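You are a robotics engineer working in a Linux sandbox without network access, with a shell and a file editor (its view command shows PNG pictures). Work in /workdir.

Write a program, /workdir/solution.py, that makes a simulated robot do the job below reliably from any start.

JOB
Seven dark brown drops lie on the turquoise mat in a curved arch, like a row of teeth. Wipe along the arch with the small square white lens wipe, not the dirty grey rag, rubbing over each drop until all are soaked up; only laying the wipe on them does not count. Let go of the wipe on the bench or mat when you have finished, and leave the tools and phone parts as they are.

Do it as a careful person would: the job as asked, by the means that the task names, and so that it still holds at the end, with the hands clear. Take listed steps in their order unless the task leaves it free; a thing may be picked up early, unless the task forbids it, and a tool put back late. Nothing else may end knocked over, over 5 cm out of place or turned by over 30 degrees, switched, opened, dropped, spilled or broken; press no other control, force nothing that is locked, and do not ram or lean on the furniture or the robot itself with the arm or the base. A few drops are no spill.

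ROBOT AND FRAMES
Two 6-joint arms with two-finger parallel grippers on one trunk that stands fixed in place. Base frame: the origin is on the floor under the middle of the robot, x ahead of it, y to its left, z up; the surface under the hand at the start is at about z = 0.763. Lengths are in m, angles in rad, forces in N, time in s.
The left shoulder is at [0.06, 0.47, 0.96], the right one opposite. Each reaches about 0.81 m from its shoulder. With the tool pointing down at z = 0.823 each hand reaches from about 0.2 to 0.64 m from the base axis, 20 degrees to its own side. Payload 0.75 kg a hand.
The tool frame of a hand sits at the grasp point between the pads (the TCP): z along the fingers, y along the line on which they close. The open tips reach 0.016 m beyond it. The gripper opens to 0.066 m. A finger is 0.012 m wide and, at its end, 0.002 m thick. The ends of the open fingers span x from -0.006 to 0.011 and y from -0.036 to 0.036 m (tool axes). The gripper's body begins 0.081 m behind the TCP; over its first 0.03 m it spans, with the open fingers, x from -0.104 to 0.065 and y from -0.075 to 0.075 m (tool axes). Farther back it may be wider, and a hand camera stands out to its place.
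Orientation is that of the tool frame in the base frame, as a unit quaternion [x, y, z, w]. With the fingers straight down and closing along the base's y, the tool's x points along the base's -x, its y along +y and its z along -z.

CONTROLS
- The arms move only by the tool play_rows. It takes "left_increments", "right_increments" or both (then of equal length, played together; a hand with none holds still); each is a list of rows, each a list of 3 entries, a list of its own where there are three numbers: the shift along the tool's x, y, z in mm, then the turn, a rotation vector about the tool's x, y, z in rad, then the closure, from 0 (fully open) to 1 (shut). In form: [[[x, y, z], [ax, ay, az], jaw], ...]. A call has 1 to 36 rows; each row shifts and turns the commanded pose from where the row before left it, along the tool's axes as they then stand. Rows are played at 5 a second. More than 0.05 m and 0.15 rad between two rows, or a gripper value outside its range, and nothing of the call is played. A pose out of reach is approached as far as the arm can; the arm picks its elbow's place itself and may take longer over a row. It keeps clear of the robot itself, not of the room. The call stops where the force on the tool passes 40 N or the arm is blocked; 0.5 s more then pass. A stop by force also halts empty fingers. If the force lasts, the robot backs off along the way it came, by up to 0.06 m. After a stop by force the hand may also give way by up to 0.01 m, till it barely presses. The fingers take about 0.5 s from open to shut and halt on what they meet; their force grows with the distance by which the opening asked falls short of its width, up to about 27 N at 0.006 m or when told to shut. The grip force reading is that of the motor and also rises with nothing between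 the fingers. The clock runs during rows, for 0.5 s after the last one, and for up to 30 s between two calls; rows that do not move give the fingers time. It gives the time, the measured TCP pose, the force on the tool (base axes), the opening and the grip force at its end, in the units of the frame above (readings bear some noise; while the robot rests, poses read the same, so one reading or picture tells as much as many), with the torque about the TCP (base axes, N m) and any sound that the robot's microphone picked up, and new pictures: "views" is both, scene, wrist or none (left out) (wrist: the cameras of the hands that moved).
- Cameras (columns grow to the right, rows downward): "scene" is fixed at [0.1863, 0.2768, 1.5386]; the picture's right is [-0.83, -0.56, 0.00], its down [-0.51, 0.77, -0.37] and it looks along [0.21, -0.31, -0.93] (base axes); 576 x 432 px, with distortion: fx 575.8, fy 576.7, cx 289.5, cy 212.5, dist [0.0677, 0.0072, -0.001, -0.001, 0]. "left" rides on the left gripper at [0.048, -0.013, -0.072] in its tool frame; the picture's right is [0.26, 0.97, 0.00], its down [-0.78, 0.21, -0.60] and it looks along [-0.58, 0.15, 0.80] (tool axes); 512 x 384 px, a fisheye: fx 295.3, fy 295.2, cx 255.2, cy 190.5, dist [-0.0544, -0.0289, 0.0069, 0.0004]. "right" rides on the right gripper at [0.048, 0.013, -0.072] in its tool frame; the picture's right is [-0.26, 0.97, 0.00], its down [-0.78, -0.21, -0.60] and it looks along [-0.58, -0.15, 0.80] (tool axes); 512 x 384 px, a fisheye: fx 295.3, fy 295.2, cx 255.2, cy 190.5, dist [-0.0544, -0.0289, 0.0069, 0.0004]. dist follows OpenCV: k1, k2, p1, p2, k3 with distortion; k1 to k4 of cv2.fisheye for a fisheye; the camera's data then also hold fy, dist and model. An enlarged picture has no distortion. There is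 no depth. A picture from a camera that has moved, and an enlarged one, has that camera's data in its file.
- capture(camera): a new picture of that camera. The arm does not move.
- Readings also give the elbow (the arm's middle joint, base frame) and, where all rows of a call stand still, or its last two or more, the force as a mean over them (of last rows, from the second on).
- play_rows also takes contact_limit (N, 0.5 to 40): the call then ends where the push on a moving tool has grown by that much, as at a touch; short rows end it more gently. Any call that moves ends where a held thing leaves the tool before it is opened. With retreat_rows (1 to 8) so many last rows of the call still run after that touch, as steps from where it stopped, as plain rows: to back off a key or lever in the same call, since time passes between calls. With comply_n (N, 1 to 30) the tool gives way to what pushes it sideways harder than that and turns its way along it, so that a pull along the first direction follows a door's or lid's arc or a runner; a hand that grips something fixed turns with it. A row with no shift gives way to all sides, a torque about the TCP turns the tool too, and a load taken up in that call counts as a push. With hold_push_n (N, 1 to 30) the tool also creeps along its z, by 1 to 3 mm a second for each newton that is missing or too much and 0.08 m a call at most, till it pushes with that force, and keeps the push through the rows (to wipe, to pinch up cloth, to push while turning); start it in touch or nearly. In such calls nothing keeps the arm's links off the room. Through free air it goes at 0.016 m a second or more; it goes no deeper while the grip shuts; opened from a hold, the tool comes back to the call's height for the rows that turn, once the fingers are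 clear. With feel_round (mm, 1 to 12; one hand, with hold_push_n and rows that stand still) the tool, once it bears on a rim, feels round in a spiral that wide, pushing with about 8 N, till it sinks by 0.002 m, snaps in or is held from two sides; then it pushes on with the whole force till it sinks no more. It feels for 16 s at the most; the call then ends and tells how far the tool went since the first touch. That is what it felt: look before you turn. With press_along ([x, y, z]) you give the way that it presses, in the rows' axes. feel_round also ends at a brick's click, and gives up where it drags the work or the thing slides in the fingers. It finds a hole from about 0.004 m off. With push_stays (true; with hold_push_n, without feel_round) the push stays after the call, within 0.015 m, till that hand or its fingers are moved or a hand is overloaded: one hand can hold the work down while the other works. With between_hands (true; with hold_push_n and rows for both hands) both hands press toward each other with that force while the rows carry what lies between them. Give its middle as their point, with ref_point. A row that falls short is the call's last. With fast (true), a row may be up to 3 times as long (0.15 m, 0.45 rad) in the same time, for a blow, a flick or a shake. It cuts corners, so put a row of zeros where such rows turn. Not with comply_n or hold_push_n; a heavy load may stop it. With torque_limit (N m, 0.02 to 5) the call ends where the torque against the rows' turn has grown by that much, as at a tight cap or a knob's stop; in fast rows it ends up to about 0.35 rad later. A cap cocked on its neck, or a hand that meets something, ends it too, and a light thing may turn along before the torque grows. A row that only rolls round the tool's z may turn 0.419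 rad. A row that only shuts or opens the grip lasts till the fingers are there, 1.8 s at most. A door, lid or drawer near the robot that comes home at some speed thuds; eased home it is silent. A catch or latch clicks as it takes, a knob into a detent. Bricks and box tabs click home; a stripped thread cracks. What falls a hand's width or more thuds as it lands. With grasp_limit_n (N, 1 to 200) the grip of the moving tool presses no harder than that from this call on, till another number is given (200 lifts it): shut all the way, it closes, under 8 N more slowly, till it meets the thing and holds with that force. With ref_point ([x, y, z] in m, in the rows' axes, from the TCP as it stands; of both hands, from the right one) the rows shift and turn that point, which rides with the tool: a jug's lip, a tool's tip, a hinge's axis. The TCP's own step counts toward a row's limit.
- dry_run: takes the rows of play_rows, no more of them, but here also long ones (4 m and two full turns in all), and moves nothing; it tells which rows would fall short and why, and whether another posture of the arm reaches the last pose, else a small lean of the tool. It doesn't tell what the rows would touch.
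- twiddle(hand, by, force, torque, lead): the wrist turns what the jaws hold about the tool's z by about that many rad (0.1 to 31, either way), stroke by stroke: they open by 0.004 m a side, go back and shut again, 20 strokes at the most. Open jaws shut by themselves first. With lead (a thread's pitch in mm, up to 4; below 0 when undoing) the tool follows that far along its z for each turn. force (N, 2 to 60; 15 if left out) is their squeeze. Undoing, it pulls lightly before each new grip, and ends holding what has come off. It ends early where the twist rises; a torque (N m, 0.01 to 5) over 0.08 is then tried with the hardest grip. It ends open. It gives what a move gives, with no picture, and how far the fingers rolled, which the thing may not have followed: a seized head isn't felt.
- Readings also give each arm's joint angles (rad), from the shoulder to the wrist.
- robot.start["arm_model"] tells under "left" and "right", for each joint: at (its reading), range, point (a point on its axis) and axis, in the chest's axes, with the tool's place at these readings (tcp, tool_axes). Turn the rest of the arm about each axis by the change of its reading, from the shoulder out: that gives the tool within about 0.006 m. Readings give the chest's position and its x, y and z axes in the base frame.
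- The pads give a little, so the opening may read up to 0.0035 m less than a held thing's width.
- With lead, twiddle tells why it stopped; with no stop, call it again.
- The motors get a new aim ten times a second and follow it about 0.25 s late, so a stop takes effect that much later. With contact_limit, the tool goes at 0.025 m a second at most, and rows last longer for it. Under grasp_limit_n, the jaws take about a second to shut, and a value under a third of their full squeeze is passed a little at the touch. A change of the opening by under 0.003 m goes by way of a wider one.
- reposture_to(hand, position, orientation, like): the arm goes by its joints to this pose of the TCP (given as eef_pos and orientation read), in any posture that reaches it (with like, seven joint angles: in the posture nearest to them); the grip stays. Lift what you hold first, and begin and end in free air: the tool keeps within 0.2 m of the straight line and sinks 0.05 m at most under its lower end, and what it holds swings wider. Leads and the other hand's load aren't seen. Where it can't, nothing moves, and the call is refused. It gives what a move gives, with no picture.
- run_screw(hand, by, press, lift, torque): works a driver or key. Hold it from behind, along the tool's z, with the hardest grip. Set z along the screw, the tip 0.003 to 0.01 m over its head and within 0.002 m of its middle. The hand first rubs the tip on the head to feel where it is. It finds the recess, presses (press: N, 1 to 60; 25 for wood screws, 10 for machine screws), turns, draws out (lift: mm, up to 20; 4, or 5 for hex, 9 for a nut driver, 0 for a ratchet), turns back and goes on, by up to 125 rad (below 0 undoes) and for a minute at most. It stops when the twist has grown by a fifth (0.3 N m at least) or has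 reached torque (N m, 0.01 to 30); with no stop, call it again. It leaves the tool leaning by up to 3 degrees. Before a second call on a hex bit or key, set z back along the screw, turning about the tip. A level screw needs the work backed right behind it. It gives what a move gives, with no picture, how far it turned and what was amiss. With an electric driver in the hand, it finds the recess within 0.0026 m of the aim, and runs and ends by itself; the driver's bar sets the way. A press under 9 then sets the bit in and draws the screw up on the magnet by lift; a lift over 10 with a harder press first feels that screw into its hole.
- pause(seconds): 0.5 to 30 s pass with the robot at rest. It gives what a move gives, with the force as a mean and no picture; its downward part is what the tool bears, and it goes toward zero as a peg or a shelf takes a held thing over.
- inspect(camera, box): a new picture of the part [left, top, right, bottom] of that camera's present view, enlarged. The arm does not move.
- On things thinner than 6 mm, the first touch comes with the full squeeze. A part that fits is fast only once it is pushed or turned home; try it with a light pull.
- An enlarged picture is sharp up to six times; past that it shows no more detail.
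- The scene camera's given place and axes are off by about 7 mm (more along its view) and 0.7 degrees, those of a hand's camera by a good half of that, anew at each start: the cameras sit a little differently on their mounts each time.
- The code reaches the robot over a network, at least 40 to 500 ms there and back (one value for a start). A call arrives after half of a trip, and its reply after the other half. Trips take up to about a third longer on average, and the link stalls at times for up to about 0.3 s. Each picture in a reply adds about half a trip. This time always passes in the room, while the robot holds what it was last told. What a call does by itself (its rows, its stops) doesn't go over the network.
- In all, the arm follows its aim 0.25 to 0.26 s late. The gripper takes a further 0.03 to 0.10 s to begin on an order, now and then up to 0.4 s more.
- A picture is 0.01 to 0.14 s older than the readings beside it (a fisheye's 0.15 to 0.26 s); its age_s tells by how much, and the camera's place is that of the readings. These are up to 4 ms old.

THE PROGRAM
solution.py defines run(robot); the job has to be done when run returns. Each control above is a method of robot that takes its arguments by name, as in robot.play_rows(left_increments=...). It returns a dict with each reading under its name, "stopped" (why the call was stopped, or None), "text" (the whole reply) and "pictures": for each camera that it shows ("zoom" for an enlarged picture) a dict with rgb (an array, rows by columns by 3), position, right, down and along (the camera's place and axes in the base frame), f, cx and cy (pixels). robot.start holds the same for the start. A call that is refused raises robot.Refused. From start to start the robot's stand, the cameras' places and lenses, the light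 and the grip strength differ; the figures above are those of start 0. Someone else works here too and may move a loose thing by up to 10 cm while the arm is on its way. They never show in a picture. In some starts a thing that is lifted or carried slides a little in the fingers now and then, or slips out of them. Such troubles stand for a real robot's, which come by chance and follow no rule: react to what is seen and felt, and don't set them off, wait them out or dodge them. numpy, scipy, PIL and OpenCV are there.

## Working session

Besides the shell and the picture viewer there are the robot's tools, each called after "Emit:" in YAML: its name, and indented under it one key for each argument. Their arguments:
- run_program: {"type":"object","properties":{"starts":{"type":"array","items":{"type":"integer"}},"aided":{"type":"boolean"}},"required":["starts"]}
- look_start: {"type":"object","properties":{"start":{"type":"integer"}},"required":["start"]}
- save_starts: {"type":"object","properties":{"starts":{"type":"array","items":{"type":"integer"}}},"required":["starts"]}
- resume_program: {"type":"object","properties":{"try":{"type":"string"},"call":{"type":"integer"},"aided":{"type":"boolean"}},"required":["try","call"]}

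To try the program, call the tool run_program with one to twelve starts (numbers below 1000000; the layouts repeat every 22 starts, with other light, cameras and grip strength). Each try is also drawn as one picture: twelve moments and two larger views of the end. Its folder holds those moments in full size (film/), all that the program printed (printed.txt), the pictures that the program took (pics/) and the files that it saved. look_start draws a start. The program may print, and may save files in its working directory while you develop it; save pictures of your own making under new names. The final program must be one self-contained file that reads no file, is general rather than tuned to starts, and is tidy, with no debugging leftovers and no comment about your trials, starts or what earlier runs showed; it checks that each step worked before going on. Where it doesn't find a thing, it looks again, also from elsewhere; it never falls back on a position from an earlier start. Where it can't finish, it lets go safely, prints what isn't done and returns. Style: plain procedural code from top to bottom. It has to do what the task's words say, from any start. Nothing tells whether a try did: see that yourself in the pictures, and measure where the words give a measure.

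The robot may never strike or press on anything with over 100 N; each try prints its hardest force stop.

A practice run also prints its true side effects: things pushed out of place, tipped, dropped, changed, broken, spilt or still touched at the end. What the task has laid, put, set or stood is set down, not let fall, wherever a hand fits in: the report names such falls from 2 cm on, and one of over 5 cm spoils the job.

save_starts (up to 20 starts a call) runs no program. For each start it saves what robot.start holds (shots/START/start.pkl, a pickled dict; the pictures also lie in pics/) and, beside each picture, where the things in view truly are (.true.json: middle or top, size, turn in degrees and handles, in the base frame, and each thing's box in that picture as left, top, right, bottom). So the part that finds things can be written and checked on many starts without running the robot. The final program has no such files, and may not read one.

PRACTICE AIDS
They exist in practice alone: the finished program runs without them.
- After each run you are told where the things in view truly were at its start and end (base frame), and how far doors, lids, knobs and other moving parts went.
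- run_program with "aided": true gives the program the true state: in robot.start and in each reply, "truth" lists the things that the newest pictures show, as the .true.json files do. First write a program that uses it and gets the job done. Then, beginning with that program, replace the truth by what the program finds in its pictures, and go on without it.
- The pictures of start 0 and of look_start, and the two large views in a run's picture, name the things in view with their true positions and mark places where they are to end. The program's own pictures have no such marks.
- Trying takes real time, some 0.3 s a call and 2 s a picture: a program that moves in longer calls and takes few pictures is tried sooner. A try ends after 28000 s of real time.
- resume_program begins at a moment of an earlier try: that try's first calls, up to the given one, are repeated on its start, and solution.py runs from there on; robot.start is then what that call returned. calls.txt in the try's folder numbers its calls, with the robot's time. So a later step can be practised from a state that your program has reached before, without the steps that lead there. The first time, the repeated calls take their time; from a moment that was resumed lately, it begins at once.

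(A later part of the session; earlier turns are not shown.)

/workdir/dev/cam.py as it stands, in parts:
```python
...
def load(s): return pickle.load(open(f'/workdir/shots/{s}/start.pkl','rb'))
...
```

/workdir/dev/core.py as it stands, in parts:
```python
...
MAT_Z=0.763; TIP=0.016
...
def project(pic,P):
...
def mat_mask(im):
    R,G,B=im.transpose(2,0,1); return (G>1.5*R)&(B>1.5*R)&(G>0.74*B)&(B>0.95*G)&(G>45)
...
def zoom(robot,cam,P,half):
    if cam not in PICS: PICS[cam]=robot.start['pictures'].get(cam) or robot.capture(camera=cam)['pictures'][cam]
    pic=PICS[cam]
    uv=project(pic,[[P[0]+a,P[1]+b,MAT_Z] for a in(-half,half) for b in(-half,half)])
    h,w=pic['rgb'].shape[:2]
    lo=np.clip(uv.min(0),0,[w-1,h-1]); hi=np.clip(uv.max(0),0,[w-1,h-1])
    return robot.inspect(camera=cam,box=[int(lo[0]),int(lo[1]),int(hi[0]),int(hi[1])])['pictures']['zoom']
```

View /workdir/start0/pics/000_scene.png

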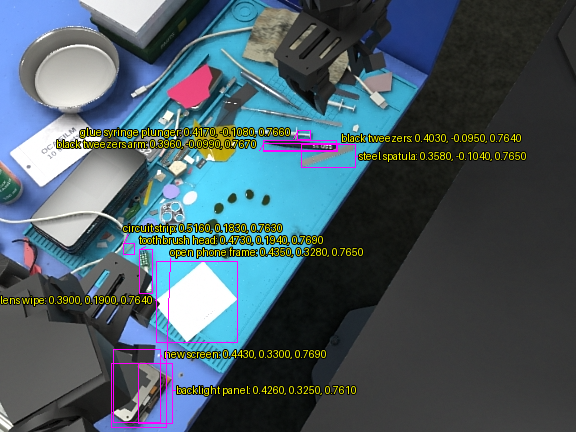

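```bash
cd /workdir; python3 -c "
import json
d=json.load(open('shots/0/pics/000_scene.true.json'))
print(type(d))
for x in (d if isinstance(d,list) else d.get('things',d)):
    print(x if 'wipe' in str(x) or 'drop' in str(x) else (x['name'] if isinstance(x,dict) else x))
"; ls runs/007_start2 runs/007_start2/pics; cat dev/e4.py; cat runs/007_start2/log.txt | cut -c1-220 | head -80
```

```text
<class 'dict'>
{'name': 'lens wipe', 'centre': [0.39, 0.19, 0.764], 'corners': [[0.436, 0.224, 0.766], [0.365, 0.242, 0.767], [0.343, 0.156, 0.763], [0.415, 0.139, 0.764]], 'top_z': 0.767, 'own_corners': [[0.365, 0.242, 0.767], [0.343, 0.156, 0.763], [0.415, 0.139, 0.764], [0.436, 0.224, 0.766]], 'lies_open': 1.0, 'box': [156, 261, 237, 342]}
film tab
new screen
backlight panel
open phone frame
contact strip
contact strip
tape wad
charging port flex
toothbrush head
steel spatula
black tweezers arm
black tweezers
glue syringe plunger
circuit strip
keypad phone
runs/007_start2:
calls.txt
film
film.png
pics
printed.txt
solution.py

runs/007_start2/pics:
049_zoom.json
049_zoom.png
def run(robot):
    v=which(robot,TABLE); print('variant',v)
    L,S,c,D,mid=setup(robot)
    A=down(np.radians(-14))
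    path=np.array([D[0]+0.5*(D[0]-D[1]),*D,D[-1]+0.5*(D[-1]-D[-2])])
    jaw=[0.3,0.05,0.3,0.3,0.68,0.68][v]
    g=c+[0.008,0]
    go(L,[*g,0.86],A,jaw); go(L,[*g,0.795],tol=0.004)
    touch(L,4); side(S,c)
    if v in (0,1,5):
        slide(L,(c+path[0])/2,3); side(S,tcp(L))
        for q in path:
            slide(L,q,3); side(S,q)
        look(L)
        play(L,[[0,0,0]]*2,hold_push_n=3)
        slide(L,path[-1]+[-0.025,0.02],3); side(S,tcp(L))
        lift(L,0.05); side(S,tcp(L))
    else:
        for j in np.linspace(jaw,1,5)[1:]:
            play(L,[[0,0,0]],jaw=float(j),hold_push_n=4,**({'grasp_limit_n':4} if v==2 else {})); show('close',L)
        z0=tcp(L)[2]; side(S,c)
        lift(L,0.035); side(S,c)
        if v==2:
            go(L,[*path[0],0.815]); go(L,[*path[0],z0+0.005],tol=0.002); show('hover',L)
            for q in path[1:]:
                d=np.array([*q,z0+0.005])-tcp(L); d[2]*=0.5
                play(L,line(d,0.004)); show('hov',L); side(S,q)
        if v==3:
            for q in D:
                go(L,[*q,0.815]); go(L,[*q,0.79],tol=0.003); touch(L,2); robot.pause(seconds=2); side(S,q); lift(L,0.035)
        if v==4:
            go(L,[*path[0],0.815]); go(L,[*path[0],0.79],tol=0.004); touch(L,1)
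            for q in path[1:]:
                slide(L,q,1,dwell=5); side(S,q)
        look(L); lift(L,0.05); side(S,tcp(L))
    away(L,c,mid,robot)cat: runs/007_start2/log.txt: No such file or directory
```

```bash
cd /workdir; ls runs/006_start*/pics | head -150; cat dev/mont.py; cat runs/006_start2/calls.txt | head -40 | cut -c1-200
```

```text
runs/006_start1/pics:
000_left.json
000_left.png
000_right.json
000_right.png
000_scene.json
000_scene.png
005_right.json
005_right.png
013_zoom.json
013_zoom.png
016_zoom.json
016_zoom.png
018_zoom.json
018_zoom.png
020_zoom.json
020_zoom.png
023_zoom.json
023_zoom.png
025_zoom.json
025_zoom.png
027_zoom.json
027_zoom.png
030_zoom.json
030_zoom.png
032_zoom.json
032_zoom.png
034_zoom.json
034_zoom.png
037_zoom.json
037_zoom.png
039_left.json
039_left.png
042_zoom.json
042_zoom.png
045_zoom.json
045_zoom.png
047_zoom.json
047_zoom.png

runs/006_start10/pics:
000_left.json
000_left.png
000_right.json
000_right.png
000_scene.json
000_scene.png
005_right.json
005_right.png
013_zoom.json
013_zoom.png
019_zoom.json
019_zoom.png
021_zoom.json
021_zoom.png
034_zoom.json
034_zoom.png
036_zoom.json
036_zoom.png
039_zoom.json
039_zoom.png
041_zoom.json
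041_zoom.png
044_zoom.json
044_zoom.png
046_zoom.json
046_zoom.png
049_zoom.json
049_zoom.png
051_zoom.json
051_zoom.png
053_left.json
053_left.png
056_zoom.json
056_zoom.png
058_zoom.json
058_zoom.png

runs/006_start11/pics:
000_left.json
000_left.png
000_right.json
000_right.png
000_scene.json
000_scene.png
005_right.json
005_right.png
012_zoom.json
012_zoom.png
014_zoom.json
014_zoom.png
017_zoom.json
017_zoom.png
019_zoom.json
019_zoom.png
021_zoom.json
021_zoom.png
024_zoom.json
024_zoom.png
026_zoom.json
026_zoom.png
028_zoom.json
028_zoom.png
031_zoom.json
031_zoom.png
033_zoom.json
033_zoom.png
035_zoom.json
035_zoom.png
038_left.json
038_left.png
041_zoom.json
041_zoom.png
044_zoom.json
044_zoom.png
046_zoom.json
046_zoom.png

runs/006_start2/pics:
000_left.json
000_left.png
000_right.json
000_right.png
000_scene.json
000_scene.png
005_right.json
005_right.png
012_zoom.json
012_zoom.png
015_zoom.json
015_zoom.png
017_zoom.json
017_zoom.png
020_zoom.json
020_zoom.png
022_zoom.json
022_zoom.png
025_zoom.json
025_zoom.png
027_zoom.json
027_zoom.png
030_zoom.json
030_zoom.png
032_zoom.json
032_zoom.png
035_zoom.json
035_zoom.png
037_zoom.json
037_zoom.png
039_left.json
import sys,glob
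from PIL import Image, ImageDraw
out=sys.argv[1]; cols=int(sys.argv[2]); fs=sys.argv[3:]
ims=[Image.open(f).convert('RGB') for f in fs]
w=max(i.width for i in ims); h=max(i.height for i in ims)
M=Image.new('RGB',(w*cols,h*((len(ims)+cols-1)//cols)))
for k,(i,f) in enumerate(zip(ims,fs)):
    ImageDraw.Draw(i).text((4,4),'/'.join(f.split('/')[-3:]).replace('pics/',''),fill=(255,255,0))
    M.paste(i,(w*(k%cols),h*(k//cols)))
if M.width>2000: M=M.resize((2000,int(M.height*2000/M.width)),Image.LANCZOS)
M.save(out)
1 2.9 s play_rows
2 4.3 s play_rows
3 5.5 s pause
4 5.7 s capture
5 8.0 s play_rows
6 9.3 s play_rows
7 10.2 s play_rows
8 12.2 s play_rows
9 13.7 s play_rows
10 14.0 s inspect
11 17.2 s play_rows
12 17.5 s inspect
13 20.4 s play_rows
14 20.6 s inspect
15 22.5 s play_rows
16 22.7 s inspect
17 25.2 s play_rows
18 25.4 s inspect
19 27.6 s play_rows
20 27.9 s inspect
21 30.1 s play_rows
22 30.4 s inspect
23 32.8 s play_rows
24 33.1 s inspect
25 35.5 s play_rows
26 35.8 s inspect
27 38.0 s play_rows
28 38.3 s inspect
29 40.3 s play_rows
30 40.5 s inspect
31 41.9 s pause
32 42.1 s capture
33 43.3 s play_rows
34 45.9 s play_rows
35 46.1 s inspect
36 48.2 s play_rows
37 48.4 s inspect
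38 51.3 s play_rows
39 51.5 s inspect
```

```bash
cd /workdir; python3 dev/mont.py /tmp/m.png 4 runs/006_start7/pics/*zoom.png; python3 dev/mont.py /tmp/m2.png 4 runs/006_start11/pics/*zoom.png
```

```text
(no output)
```

View /tmp/m.png

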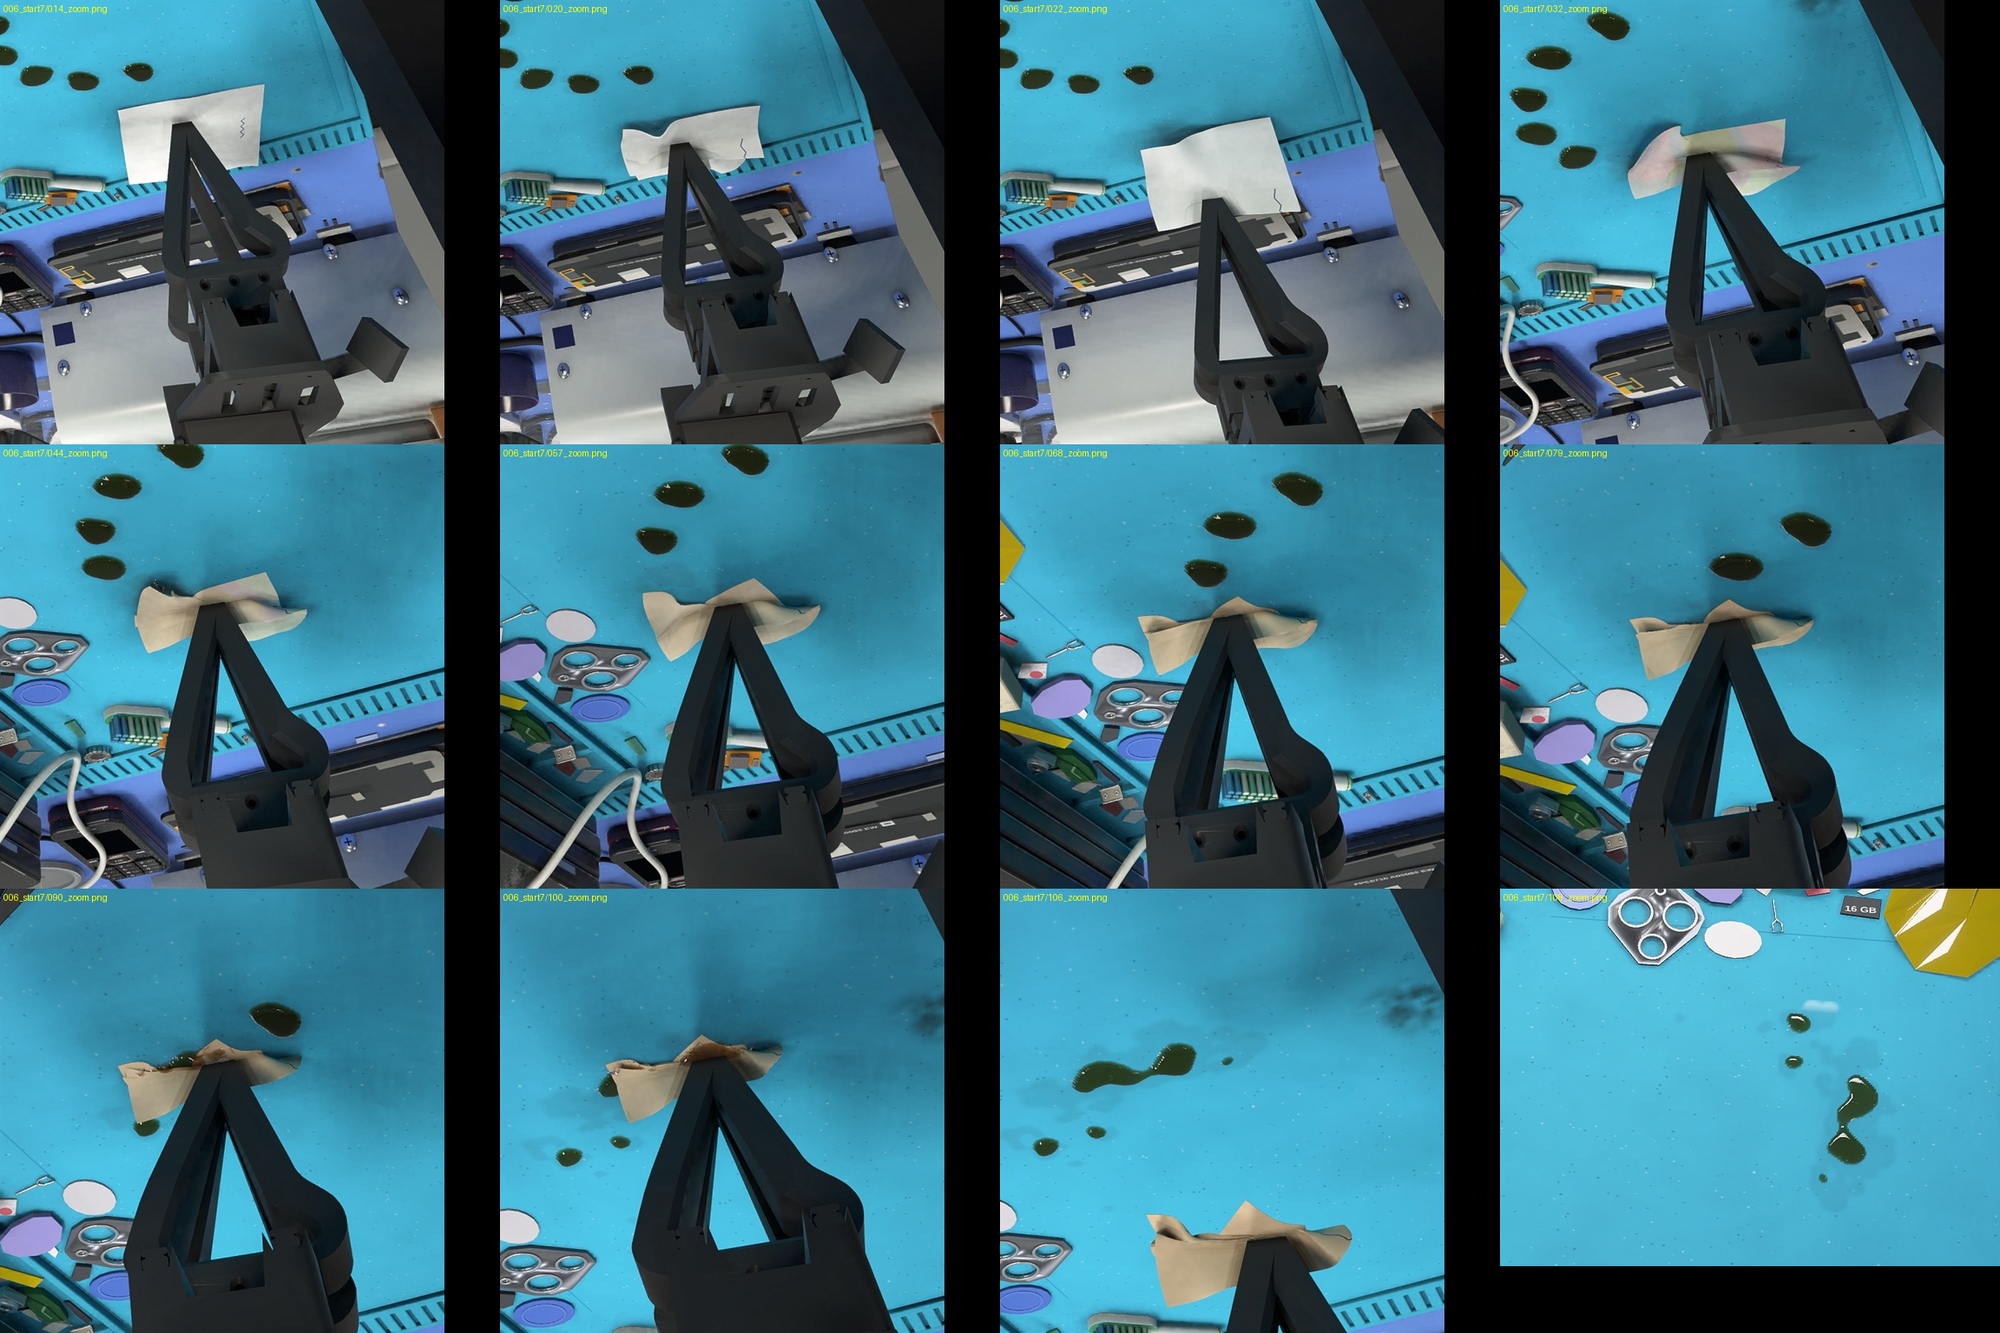

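View /tmp/m2.png

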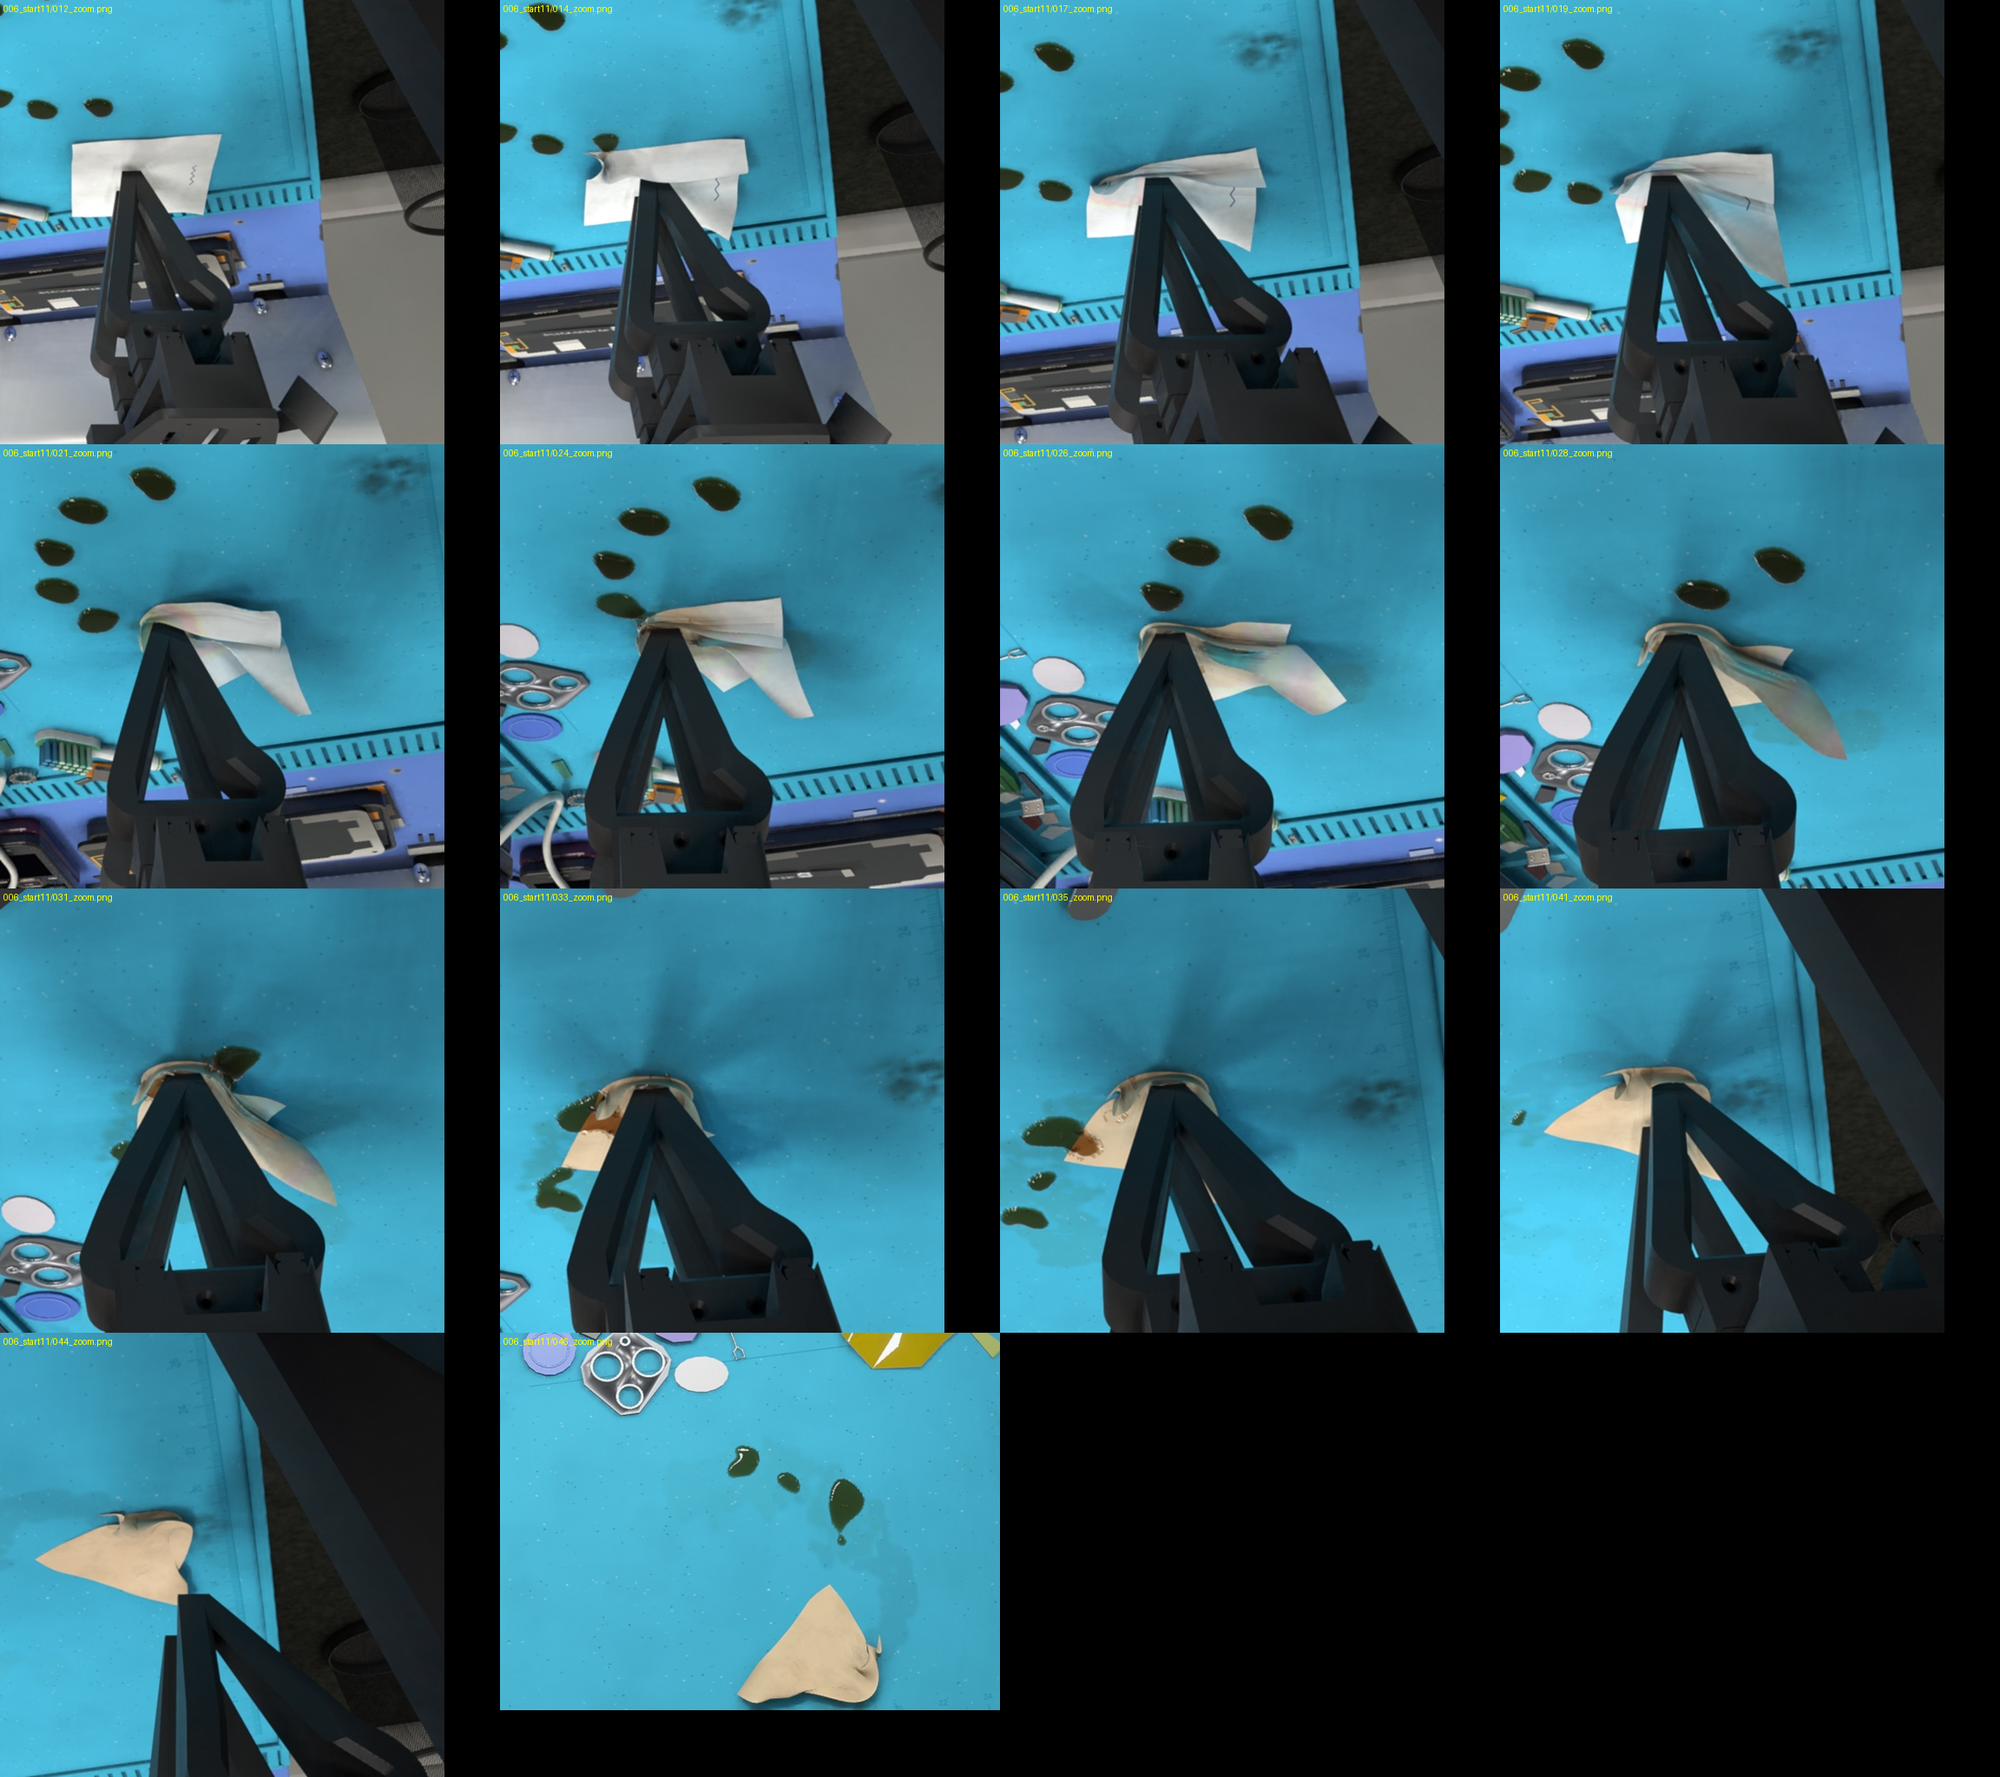

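```bash
cd /workdir; cat dev/cam.py; cat > dev/left.py <<'E'
import sys,glob,json,numpy as np,cv2
sys.path.insert(0,'/workdir/dev')
from core import *
from PIL import Image
def lp(f):
    j=json.load(open(f[:-4]+'.json')); p={k:(np.array(v) if isinstance(v,list) else v) for k,v in j.items()}
    p['rgb']=np.array(Image.open(f).convert('RGB')); return p
def puddles(pic,c,half=0.09,res=0.00025):
    n=int(2*half/res); gx,gy=np.meshgrid(c[0]+half-res*np.arange(n),c[1]+half-res*np.arange(n),indexing='ij')
    uv=project(pic,np.stack([gx,gy,np.full_like(gx,MAT_Z)],-1)).astype(np.float32)
    im=cv2.remap(pic['rgb'].astype(np.float32),uv[...,0],uv[...,1],cv2.INTER_LINEAR)
    mat=mat_mask(im); m=np.median(im[mat],0); R,G,B=im.transpose(2,0,1)
    d=((B<0.5*m[2])&(G<0.7*m[1])&(G>1.05*B)&(G>R)).astype(np.uint8)
    out=[]
    for k in cv2.findContours(cv2.morphologyEx(d,cv2.MORPH_CLOSE,np.ones((5,5))),cv2.RETR_EXTERNAL,cv2.CHAIN_APPROX_NONE)[0]:
        a=cv2.contourArea(k)*(res*1000)**2
        if a>1.5:
            M=cv2.moments(k); out.append((round(a),round(c[0]+half-res*M['m01']/M['m00'],3),round(c[1]+half-res*M['m10']/M['m00'],3)))
    return out
if __name__=='__main__':
    for d in sys.argv[1:]:
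        for f in sorted(glob.glob(d+'/pics/*zoom.png')+glob.glob(d+'/pics/*scene.png')):
            p=lp(f)
            if p['position'][2]<1.3: continue
            if 'scene' in f: c=[0.41,0.09]
            else: c=(p['position']+p['along']*(MAT_Z-p['position'][2])/p['along'][2])[:2]
            o=puddles(p,c); print(f,sum(x[0] for x in o),o)
E
python3 dev/left.py runs/00[3-8]*; cat runs/006_start7/pics/108_zoom.json
```

```text
import numpy as np, cv2, pickle, json
def project(pic,P):
    P=np.asarray(P,float); d=P-pic['position']
    x=d@pic['right']; y=d@pic['down']; z=d@pic['along']
    k=pic.get('dist'); fy=pic.get('fy',pic['f'])
    if pic.get('model')=='fisheye':
        r=np.hypot(x,y); th=np.arctan2(r,z)
        td=th*(1+k[0]*th**2+k[1]*th**4+k[2]*th**6+k[3]*th**8)
        s=td/np.maximum(r,1e-9); u=x*s; v=y*s
        bad=th>1.2
    else:
        u=x/z; v=y/z; bad=z<=0
        if k is not None:
            r2=u*u+v*v; g=1+k[0]*r2+k[1]*r2**2+k[4]*r2**3
            u,v=u*g+2*k[2]*u*v+k[3]*(r2+2*u*u), v*g+k[2]*(r2+2*v*v)+2*k[3]*u*v
    out=np.stack([pic['cx']+pic['f']*u,pic['cy']+fy*v],-1)
    out[bad]=-1e4
    return out
def top(pic,x0=0.27,x1=0.60,y0=-0.2,y1=0.35,res=0.001,z=0.763):
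    xs=np.arange(x1,x0,-res); ys=np.arange(y1,y0,-res)
    X,Y=np.meshgrid(xs,ys,indexing='ij')
    uv=project(pic,np.stack([X,Y,np.full_like(X,z)],-1)).astype(np.float32)
    return cv2.remap(pic['rgb'],uv[...,0],uv[...,1],cv2.INTER_CUBIC)
def load(s): return pickle.load(open(f'/workdir/shots/{s}/start.pkl','rb'))
def loadpic(path):
    from PIL import Image
    p=json.load(open(path.replace('.png','.json')))
    p={k:(np.array(v) if isinstance(v,list) else v) for k,v in p.items()}
    p['rgb']=np.array(Image.open(path).convert('RGB')); return p
runs/003_start0/pics/000_scene.png 880 [(103, 0.4, 0.019), (111, 0.4, 0.116), (143, 0.426, 0.11), (108, 0.426, 0.024), (114, 0.443, 0.044), (154, 0.443, 0.093), (140, 0.45, 0.068), (7, 0.493, 0.179)]
runs/003_start0/pics/002_scene.png 722 [(3, 0.385, 0.168), (103, 0.4, 0.019), (3, 0.405, 0.165), (145, 0.401, 0.117), (32, 0.413, 0.178), (3, 0.42, 0.121), (3, 0.423, 0.113), (10, 0.425, 0.105), (6, 0.427, 0.137), (11, 0.426, 0.179), (107, 0.426, 0.024), (4, 0.432, 0.168), (3, 0.437, 0.142), (114, 0.443, 0.044), (157, 0.45, 0.068), (18, 0.462, 0.113)]
runs/003_start0/pics/005_scene.png 658 [(104, 0.4, 0.019), (113, 0.4, 0.116), (2, 0.405, 0.173), (4, 0.405, 0.143), (4, 0.421, 0.172), (2, 0.423, 0.168), (7, 0.424, 0.178), (108, 0.426, 0.025), (31, 0.441, 0.133), (30, 0.443, 0.088), (114, 0.443, 0.044), (139, 0.45, 0.068)]
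runs/003_start0/pics/006_scene.png 636 [(3, 0.363, 0.17), (27, 0.397, 0.117), (103, 0.4, 0.019), (3, 0.405, 0.176), (2, 0.423, 0.179), (7, 0.424, 0.175), (108, 0.426, 0.024), (113, 0.443, 0.044), (131, 0.443, 0.092), (139, 0.45, 0.068)]
runs/003_start0/pics/007_scene.png 660 [(2, 0.361, 0.176), (6, 0.364, 0.169), (53, 0.398, 0.117), (102, 0.4, 0.019), (4, 0.412, 0.142), (3, 0.422, 0.178), (13, 0.426, 0.115), (108, 0.426, 0.024), (113, 0.443, 0.044), (116, 0.443, 0.091), (140, 0.45, 0.068)]
runs/003_start0/pics/008_scene.png 693 [(2, 0.367, 0.171), (8, 0.382, 0.175), (79, 0.399, 0.117), (105, 0.4, 0.019), (109, 0.426, 0.024), (113, 0.443, 0.044), (138, 0.443, 0.092), (139, 0.45, 0.068)]
runs/003_start0/pics/009_scene.png 704 [(4, 0.389, 0.173), (2, 0.395, 0.169), (105, 0.4, 0.019), (121, 0.4, 0.116), (2, 0.417, 0.139), (35, 0.416, 0.168), (19, 0.415, 0.178), (108, 0.426, 0.025), (3, 0.439, 0.109), (52, 0.442, 0.089), (114, 0.443, 0.044), (139, 0.45, 0.068)]
runs/003_start0/pics/010_zoom.png 38 [(38, np.float64(0.441), np.float64(0.088))]
runs/004_start0/pics/013_scene.png 672 [(3, 0.395, 0.179), (103, 0.4, 0.019), (122, 0.4, 0.116), (2, 0.411, 0.174), (2, 0.418, 0.144), (27, 0.418, 0.174), (108, 0.426, 0.024), (2, 0.435, 0.176), (52, 0.442, 0.089), (113, 0.443, 0.044), (138, 0.45, 0.067)]
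runs/004_start0/pics/050_scene.png 387 [(114, 0.4, 0.115), (273, 0.407, 0.033)]
runs/004_start0/pics/051_zoom.png 971 [(650, np.float64(0.294), np.float64(0.075)), (321, np.float64(0.407), np.float64(0.033))]
runs/005_start0/pics/000_scene.png 880 [(103, 0.4, 0.019), (111, 0.4, 0.116), (143, 0.426, 0.11), (108, 0.426, 0.024), (114, 0.443, 0.044), (154, 0.443, 0.093), (140, 0.45, 0.068), (7, 0.493, 0.179)]
runs/005_start0/pics/003_scene.png 885 [(105, 0.4, 0.019), (111, 0.4, 0.116), (144, 0.426, 0.109), (108, 0.426, 0.024), (114, 0.443, 0.044), (156, 0.443, 0.093), (140, 0.45, 0.068), (7, 0.493, 0.179)]
runs/005_start0/pics/004_zoom.png 3188 [(2431, np.float64(0.288), np.float64(0.062)), (137, np.float64(0.4), np.float64(0.019)), (44, np.float64(0.426), np.float64(0.104)), (144, np.float64(0.425), np.float64(0.025)), (145, np.float64(0.443), np.float64(0.044)), (95, np.float64(0.447), np.float64(0.068)), (192, np.float64(0.443), np.float64(0.093))]
runs/005_start0/pics/057_zoom.png 3482 [(2407, np.float64(0.288), np.float64(0.062)), (181, np.float64(0.399), np.float64(0.02)), (188, np.float64(0.424), np.float64(0.026)), (706, np.float64(0.441), np.float64(0.083))]
runs/005_start0/pics/084_zoom.png 3483 [(2427, np.float64(0.288), np.float64(0.062)), (178, np.float64(0.4), np.float64(0.023)), (208, np.float64(0.423), np.float64(0.026)), (670, np.float64(0.441), np.float64(0.087))]
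runs/005_start0/pics/111_zoom.png 3556 [(2434, np.float64(0.288), np.float64(0.062)), (441, np.float64(0.412), np.float64(0.026)), (681, np.float64(0.441), np.float64(0.087))]
runs/005_start0/pics/114_zoom.png 3550 [(2428, np.float64(0.288), np.float64(0.062)), (442, np.float64(0.412), np.float64(0.026)), (680, np.float64(0.441), np.float64(0.087))]
runs/005_start0/pics/117_zoom.png 3561 [(2439, np.float64(0.288), np.float64(0.062)), (442, np.float64(0.412), np.float64(0.026)), (680, np.float64(0.441), np.float64(0.087))]
runs/005_start0/pics/121_scene.png 1050 [(51, 0.4, 0.177), (2, 0.407, 0.138), (185, 0.402, 0.116), (9, 0.416, 0.132), (4, 0.418, 0.127), (32, 0.418, 0.175), (40, 0.422, 0.113), (25, 0.422, 0.164), (13, 0.422, 0.171), (4, 0.429, 0.14), (381, 0.413, 0.026), (32, 0.431, 0.168), (13, 0.436, 0.175), (4, 0.441, 0.13), (16, 0.45, 0.097), (3, 0.454, 0.118), (2, 0.456, 0.095), (232, 0.449, 0.069), (2, 0.499, 0.131)]
runs/005_start1/pics/000_scene.png 1120 [(122, 0.355, 0.048), (126, 0.355, 0.148), (128, 0.381, 0.054), (158, 0.382, 0.141), (131, 0.399, 0.074), (170, 0.399, 0.123), (160, 0.407, 0.098), (5, 0.442, 0.012), (5, 0.445, 0.002), (2, 0.449, 0.032), (6, 0.454, 0.035), (9, 0.463, 0.04), (9, 0.49, 0.037), (20, 0.497, 0.007), (69, 0.491, 0.082)]
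runs/005_start1/pics/003_scene.png 1103 [(122, 0.355, 0.048), (125, 0.355, 0.148), (129, 0.381, 0.054), (158, 0.382, 0.141), (130, 0.399, 0.074), (169, 0.399, 0.123), (159, 0.407, 0.098), (5, 0.442, 0.011), (4, 0.445, 0.002), (2, 0.449, 0.032), (4, 0.455, 0.035), (6, 0.465, 0.04), (8, 0.49, 0.037), (16, 0.497, 0.007), (66, 0.491, 0.082)]
runs/005_start1/pics/004_zoom.png 668 [(150, np.float64(0.355), np.float64(0.048)), (157, np.float64(0.381), np.float64(0.054)), (12, np.float64(0.399), np.float64(0.116)), (159, np.float64(0.399), np.float64(0.074)), (190, np.float64(0.406), np.float64(0.098))]
runs/005_start1/pics/053_zoom.png 475 [(127, np.float64(0.337), np.float64(0.068)), (37, np.float64(0.372), np.float64(0.059)), (5, np.float64(0.387), np.float64(0.05)), (56, np.float64(0.397), np.float64(0.078)), (250, np.float64(0.407), np.float64(0.099))]
runs/005_start1/pics/079_zoom.png 467 [(5, np.float64(0.36), np.float64(0.06)), (197, np.float64(0.384), np.float64(0.052)), (265, np.float64(0.408), np.float64(0.102))]
runs/005_start1/pics/106_zoom.png 490 [(131, np.float64(0.348), np.float64(0.053)), (127, np.float64(0.384), np.float64(0.051)), (232, np.float64(0.408), np.float64(0.103))]
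runs/005_start1/pics/109_zoom.png 489 [(131, np.float64(0.348), np.float64(0.053)), (127, np.float64(0.384), np.float64(0.051)), (231, np.float64(0.408), np.float64(0.103))]
runs/005_start1/pics/112_zoom.png 490 [(131, np.float64(0.348), np.float64(0.053)), (127, np.float64(0.384), np.float64(0.051)), (232, np.float64(0.408), np.float64(0.103))]
runs/005_start1/pics/116_scene.png 1194 [(109, 0.349, 0.053), (4, 0.389, 0.173), (100, 0.385, 0.051), (13, 0.395, 0.14), (157, 0.39, 0.169), (10, 0.4, 0.155), (6, 0.401, 0.164), (3, 0.402, 0.173), (8, 0.408, 0.132), (25, 0.406, 0.159), (15, 0.408, 0.121), (24, 0.407, 0.168), (16, 0.41, 0.141), (185, 0.409, 0.103), (10, 0.416, 0.167), (20, 0.418, 0.175), (3, 0.421, 0.113), (32, 0.423, 0.149), (2, 0.427, 0.164), (18, 0.429, 0.171), (52, 0.429, 0.128), (27, 0.435, 0.146), (22, 0.436, 0.163), (2, 0.439, 0.128), (4, 0.442, 0.011), (2, 0.443, 0.144), (28, 0.441, 0.154), (3, 0.445, 0.001), (3, 0.455, 0.035), (3, 0.455, 0.114), (2, 0.458, 0.12), (5, 0.465, 0.04), (29, 0.469, 0.163), (83, 0.472, 0.174), (65, 0.481, 0.147), (8, 0.49, 0.037), (13, 0.496, 0.168), (14, 0.497, 0.007), (69, 0.491, 0.082)]
runs/005_start2/pics/000_scene.png 777 [(5, 0.345, 0.001), (97, 0.409, 0.174), (86, 0.41, 0.075), (127, 0.435, 0.167), (100, 0.436, 0.081), (93, 0.453, 0.101), (141, 0.453, 0.15), (128, 0.46, 0.125)]
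runs/005_start2/pics/003_scene.png 772 [(97, 0.409, 0.174), (87, 0.41, 0.075), (128, 0.435, 0.167), (99, 0.436, 0.081), (93, 0.453, 0.101), (140, 0.453, 0.15), (128, 0.46, 0.125)]
runs/005_start2/pics/004_zoom.png 880 [(148, np.float64(0.408), np.float64(0.173)), (105, np.float64(0.409), np.float64(0.076)), (175, np.float64(0.435), np.float64(0.167)), (145, np.float64(0.435), np.float64(0.081)), (123, np.float64(0.452), np.float64(0.101)), (30, np.float64(0.455), np.float64(0.126)), (154, np.float64(0.451), np.float64(0.15))]
runs/005_start2/pics/053_zoom.png 295 [(202, np.float64(0.396), np.float64(0.09)), (63, np.float64(0.439), np.float64(0.078)), (30, np.float64(0.455), np.float64(0.125))]
runs/005_start2/pics/079_zoom.png 224 [(47, np.float64(0.434), np.float64(0.12)), (124, np.float64(0.437), np.float64(0.079)), (53, np.float64(0.454), np.float64(0.125))]
runs/005_start2/pics/105_zoom.png 220 [(98, np.float64(0.374), np.float64(0.086)), (85, np.float64(0.438), np.float64(0.078)), (3, np.float64(0.449), np.float64(0.145)), (31, np.float64(0.455), np.float64(0.126)), (3, np.float64(0.455), np.float64(0.148))]
runs/005_start2/pics/108_zoom.png 221 [(98, np.float64(0.374), np.float64(0.086)), (86, np.float64(0.438), np.float64(0.078)), (3, np.float64(0.449), np.float64(0.145)), (31, np.float64(0.455), np.float64(0.126)), (3, np.float64(0.455), np.float64(0.149))]
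runs/005_start2/pics/111_zoom.png 221 [(98, np.float64(0.374), np.float64(0.086)), (86, np.float64(0.438), np.float64(0.078)), (3, np.float64(0.449), np.float64(0.145)), (31, np.float64(0.455), np.float64(0.126)), (3, np.float64(0.455), np.float64(0.149))]
runs/005_start2/pics/115_scene.png 248 [(60, 0.374, 0.086), (51, 0.438, 0.078), (137, 0.46, 0.126)]
runs/006_start1/pics/000_scene.png 1120 [(122, 0.355, 0.048), (126, 0.355, 0.148), (128, 0.381, 0.054), (158, 0.382, 0.141), (131, 0.399, 0.074), (170, 0.399, 0.123), (160, 0.407, 0.098), (5, 0.442, 0.012), (5, 0.445, 0.002), (2, 0.449, 0.032), (6, 0.454, 0.035), (9, 0.463, 0.04), (9, 0.49, 0.037), (20, 0.497, 0.007), (69, 0.491, 0.082)]
runs/006_start1/pics/047_zoom.png 320 [(73, np.float64(0.36), np.float64(0.059)), (247, np.float64(0.404), np.float64(0.098))]
runs/006_start10/pics/000_scene.png 1519 [(121, 0.336, 0.055), (135, 0.336, 0.155), (131, 0.362, 0.061), (162, 0.362, 0.148), (134, 0.379, 0.081), (181, 0.38, 0.13), (161, 0.387, 0.105), (10, 0.451, 0.051), (7, 0.469, 0.044), (8, 0.474, 0.015), (19, 0.481, 0.063), (3, 0.481, 0.074), (47, 0.473, 0.093), (24, 0.488, 0.154), (52, 0.488, 0.057), (20, 0.491, 0.005), (216, 0.49, 0.172), (15, 0.497, 0.018), (73, 0.495, 0.131)]
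runs/006_start10/pics/058_zoom.png 322 [(254, np.float64(0.236), np.float64(0.061)), (68, np.float64(0.329), np.float64(0.06))]
runs/006_start11/pics/000_scene.png 772 [(4, 0.375, 0.001), (5, 0.395, 0.001), (99, 0.398, 0.161), (90, 0.399, 0.062), (114, 0.424, 0.155), (99, 0.425, 0.068), (93, 0.442, 0.088), (142, 0.442, 0.138), (126, 0.449, 0.112)]
runs/006_start11/pics/046_zoom.png 142 [(2, np.float64(0.438), np.float64(0.095)), (140, np.float64(0.448), np.float64(0.11))]
runs/006_start2/pics/000_scene.png 777 [(5, 0.345, 0.001), (97, 0.409, 0.174), (86, 0.41, 0.075), (127, 0.435, 0.167), (100, 0.436, 0.081), (93, 0.453, 0.101), (141, 0.453, 0.15), (128, 0.46, 0.125)]
runs/006_start2/pics/048_zoom.png 210 [(30, np.float64(0.455), np.float64(0.126)), (180, np.float64(0.447), np.float64(0.15))]
runs/006_start5/pics/000_scene.png 796 [(90, 0.4, 0.056), (103, 0.399, 0.155), (131, 0.426, 0.148), (98, 0.426, 0.061), (98, 0.443, 0.081), (145, 0.444, 0.131), (131, 0.451, 0.105)]
runs/006_start5/pics/052_zoom.png 537 [(153, np.float64(0.399), np.float64(0.155)), (181, np.float64(0.425), np.float64(0.148)), (199, np.float64(0.443), np.float64(0.131)), (4, np.float64(0.449), np.float64(0.113))]
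runs/006_start7/pics/000_scene.png 1086 [(91, 0.338, 0.067), (102, 0.338, 0.166), (96, 0.363, 0.073), (123, 0.364, 0.159), (4, 0.373, 0.01), (81, 0.38, 0.092), (123, 0.381, 0.141), (10, 0.385, 0.002), (9, 0.388, 0.017), (110, 0.388, 0.116), (13, 0.427, 0.038), (22, 0.438, 0.004), (7, 0.44, 0.033), (4, 0.446, 0.001), (6, 0.471, 0.058), (33, 0.471, 0.102), (28, 0.471, 0.005), (17, 0.478, 0.029), (3, 0.486, 0.051), (6, 0.491, 0.05), (36, 0.488, 0.167), (39, 0.49, 0.178), (8, 0.494, 0.104), (15, 0.495, 0.022), (7, 0.496, 0.099), (2, 0.5, 0.039), (91, 0.494, 0.145)]
runs/006_start7/pics/108_zoom.png 0 []
runs/007_start2/pics/049_zoom.png 210 [(30, np.float64(0.455), np.float64(0.126)), (180, np.float64(0.447), np.float64(0.15))]
runs/008_start2/pics/050_zoom.png 212 [(2, np.float64(0.377), np.float64(0.089)), (30, np.float64(0.455), np.float64(0.126)), (180, np.float64(0.447), np.float64(0.15))]
runs/008_start2/pics/051_scene.png 270 [(141, 0.45, 0.15), (129, 0.46, 0.125)]
runs/008_start2/pics/052_zoom.png 221 [(12, np.float64(0.309), np.float64(0.075)), (30, np.float64(0.455), np.float64(0.126)), (179, np.float64(0.447), np.float64(0.15))]
runs/008_start2/pics/055_zoom.png 226 [(2, np.float64(0.309), np.float64(0.082)), (15, np.float64(0.309), np.float64(0.074)), (30, np.float64(0.455), np.float64(0.126)), (179, np.float64(0.447), np.float64(0.15))]
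runs/008_start2/pics/058_zoom.png 226 [(15, np.float64(0.309), np.float64(0.074)), (2, np.float64(0.31), np.float64(0.083)), (30, np.float64(0.455), np.float64(0.126)), (179, np.float64(0.447), np.float64(0.15))]
runs/008_start2/pics/063_zoom.png 227 [(18, np.float64(0.309), np.float64(0.075)), (30, np.float64(0.455), np.float64(0.126)), (179, np.float64(0.447), np.float64(0.15))]
runs/008_start2/pics/070_zoom.png 225 [(13, np.float64(0.309), np.float64(0.074)), (3, np.float64(0.309), np.float64(0.082)), (30, np.float64(0.455), np.float64(0.126)), (179, np.float64(0.447), np.float64(0.15))]
runs/008_start2/pics/085_zoom.png 233 [(11, np.float64(0.309), np.float64(0.074)), (7, np.float64(0.411), np.float64(0.086)), (42, np.float64(0.455), np.float64(0.124)), (173, np.float64(0.447), np.float64(0.15))]
runs/008_start2/pics/088_zoom.png 232 [(12, np.float64(0.309), np.float64(0.074)), (7, np.float64(0.411), np.float64(0.086)), (42, np.float64(0.455), np.float64(0.124)), (171, np.float64(0.446), np.float64(0.15))]
{"position": [-0.0017, 0.1695, 1.5764], "right": [0.0793, -0.9968, 0.0], "down": [-0.916, -0.0729, -0.3944], "along": [0.3932, 0.0313, -0.9189], "f": 2462.4, "cx": 59.5, "cy": 257.9, "age_s": 0.071}
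```

```bash
cd /workdir; python3 dev/mont.py /tmp/m.png 4 runs/006_start10/pics/*zoom.png; python3 dev/mont.py /tmp/m2.png 4 runs/006_start{1,2,10,11}/pics/0{47,48,58,46}_zoom.png 2>/dev/null || python3 dev/mont.py /tmp/m2.png 4 runs/006_start1/pics/047_zoom.png runs/006_start2/pics/048_zoom.png runs/006_start10/pics/058_zoom.png runs/006_start11/pics/046_zoom.png runs/005_start1/pics/106_zoom.png runs/005_start2/pics/105_zoom.png runs/004_start0/pics/051_zoom.png runs/008_start2/pics/070_zoom.png
```

```text
(no output)
```

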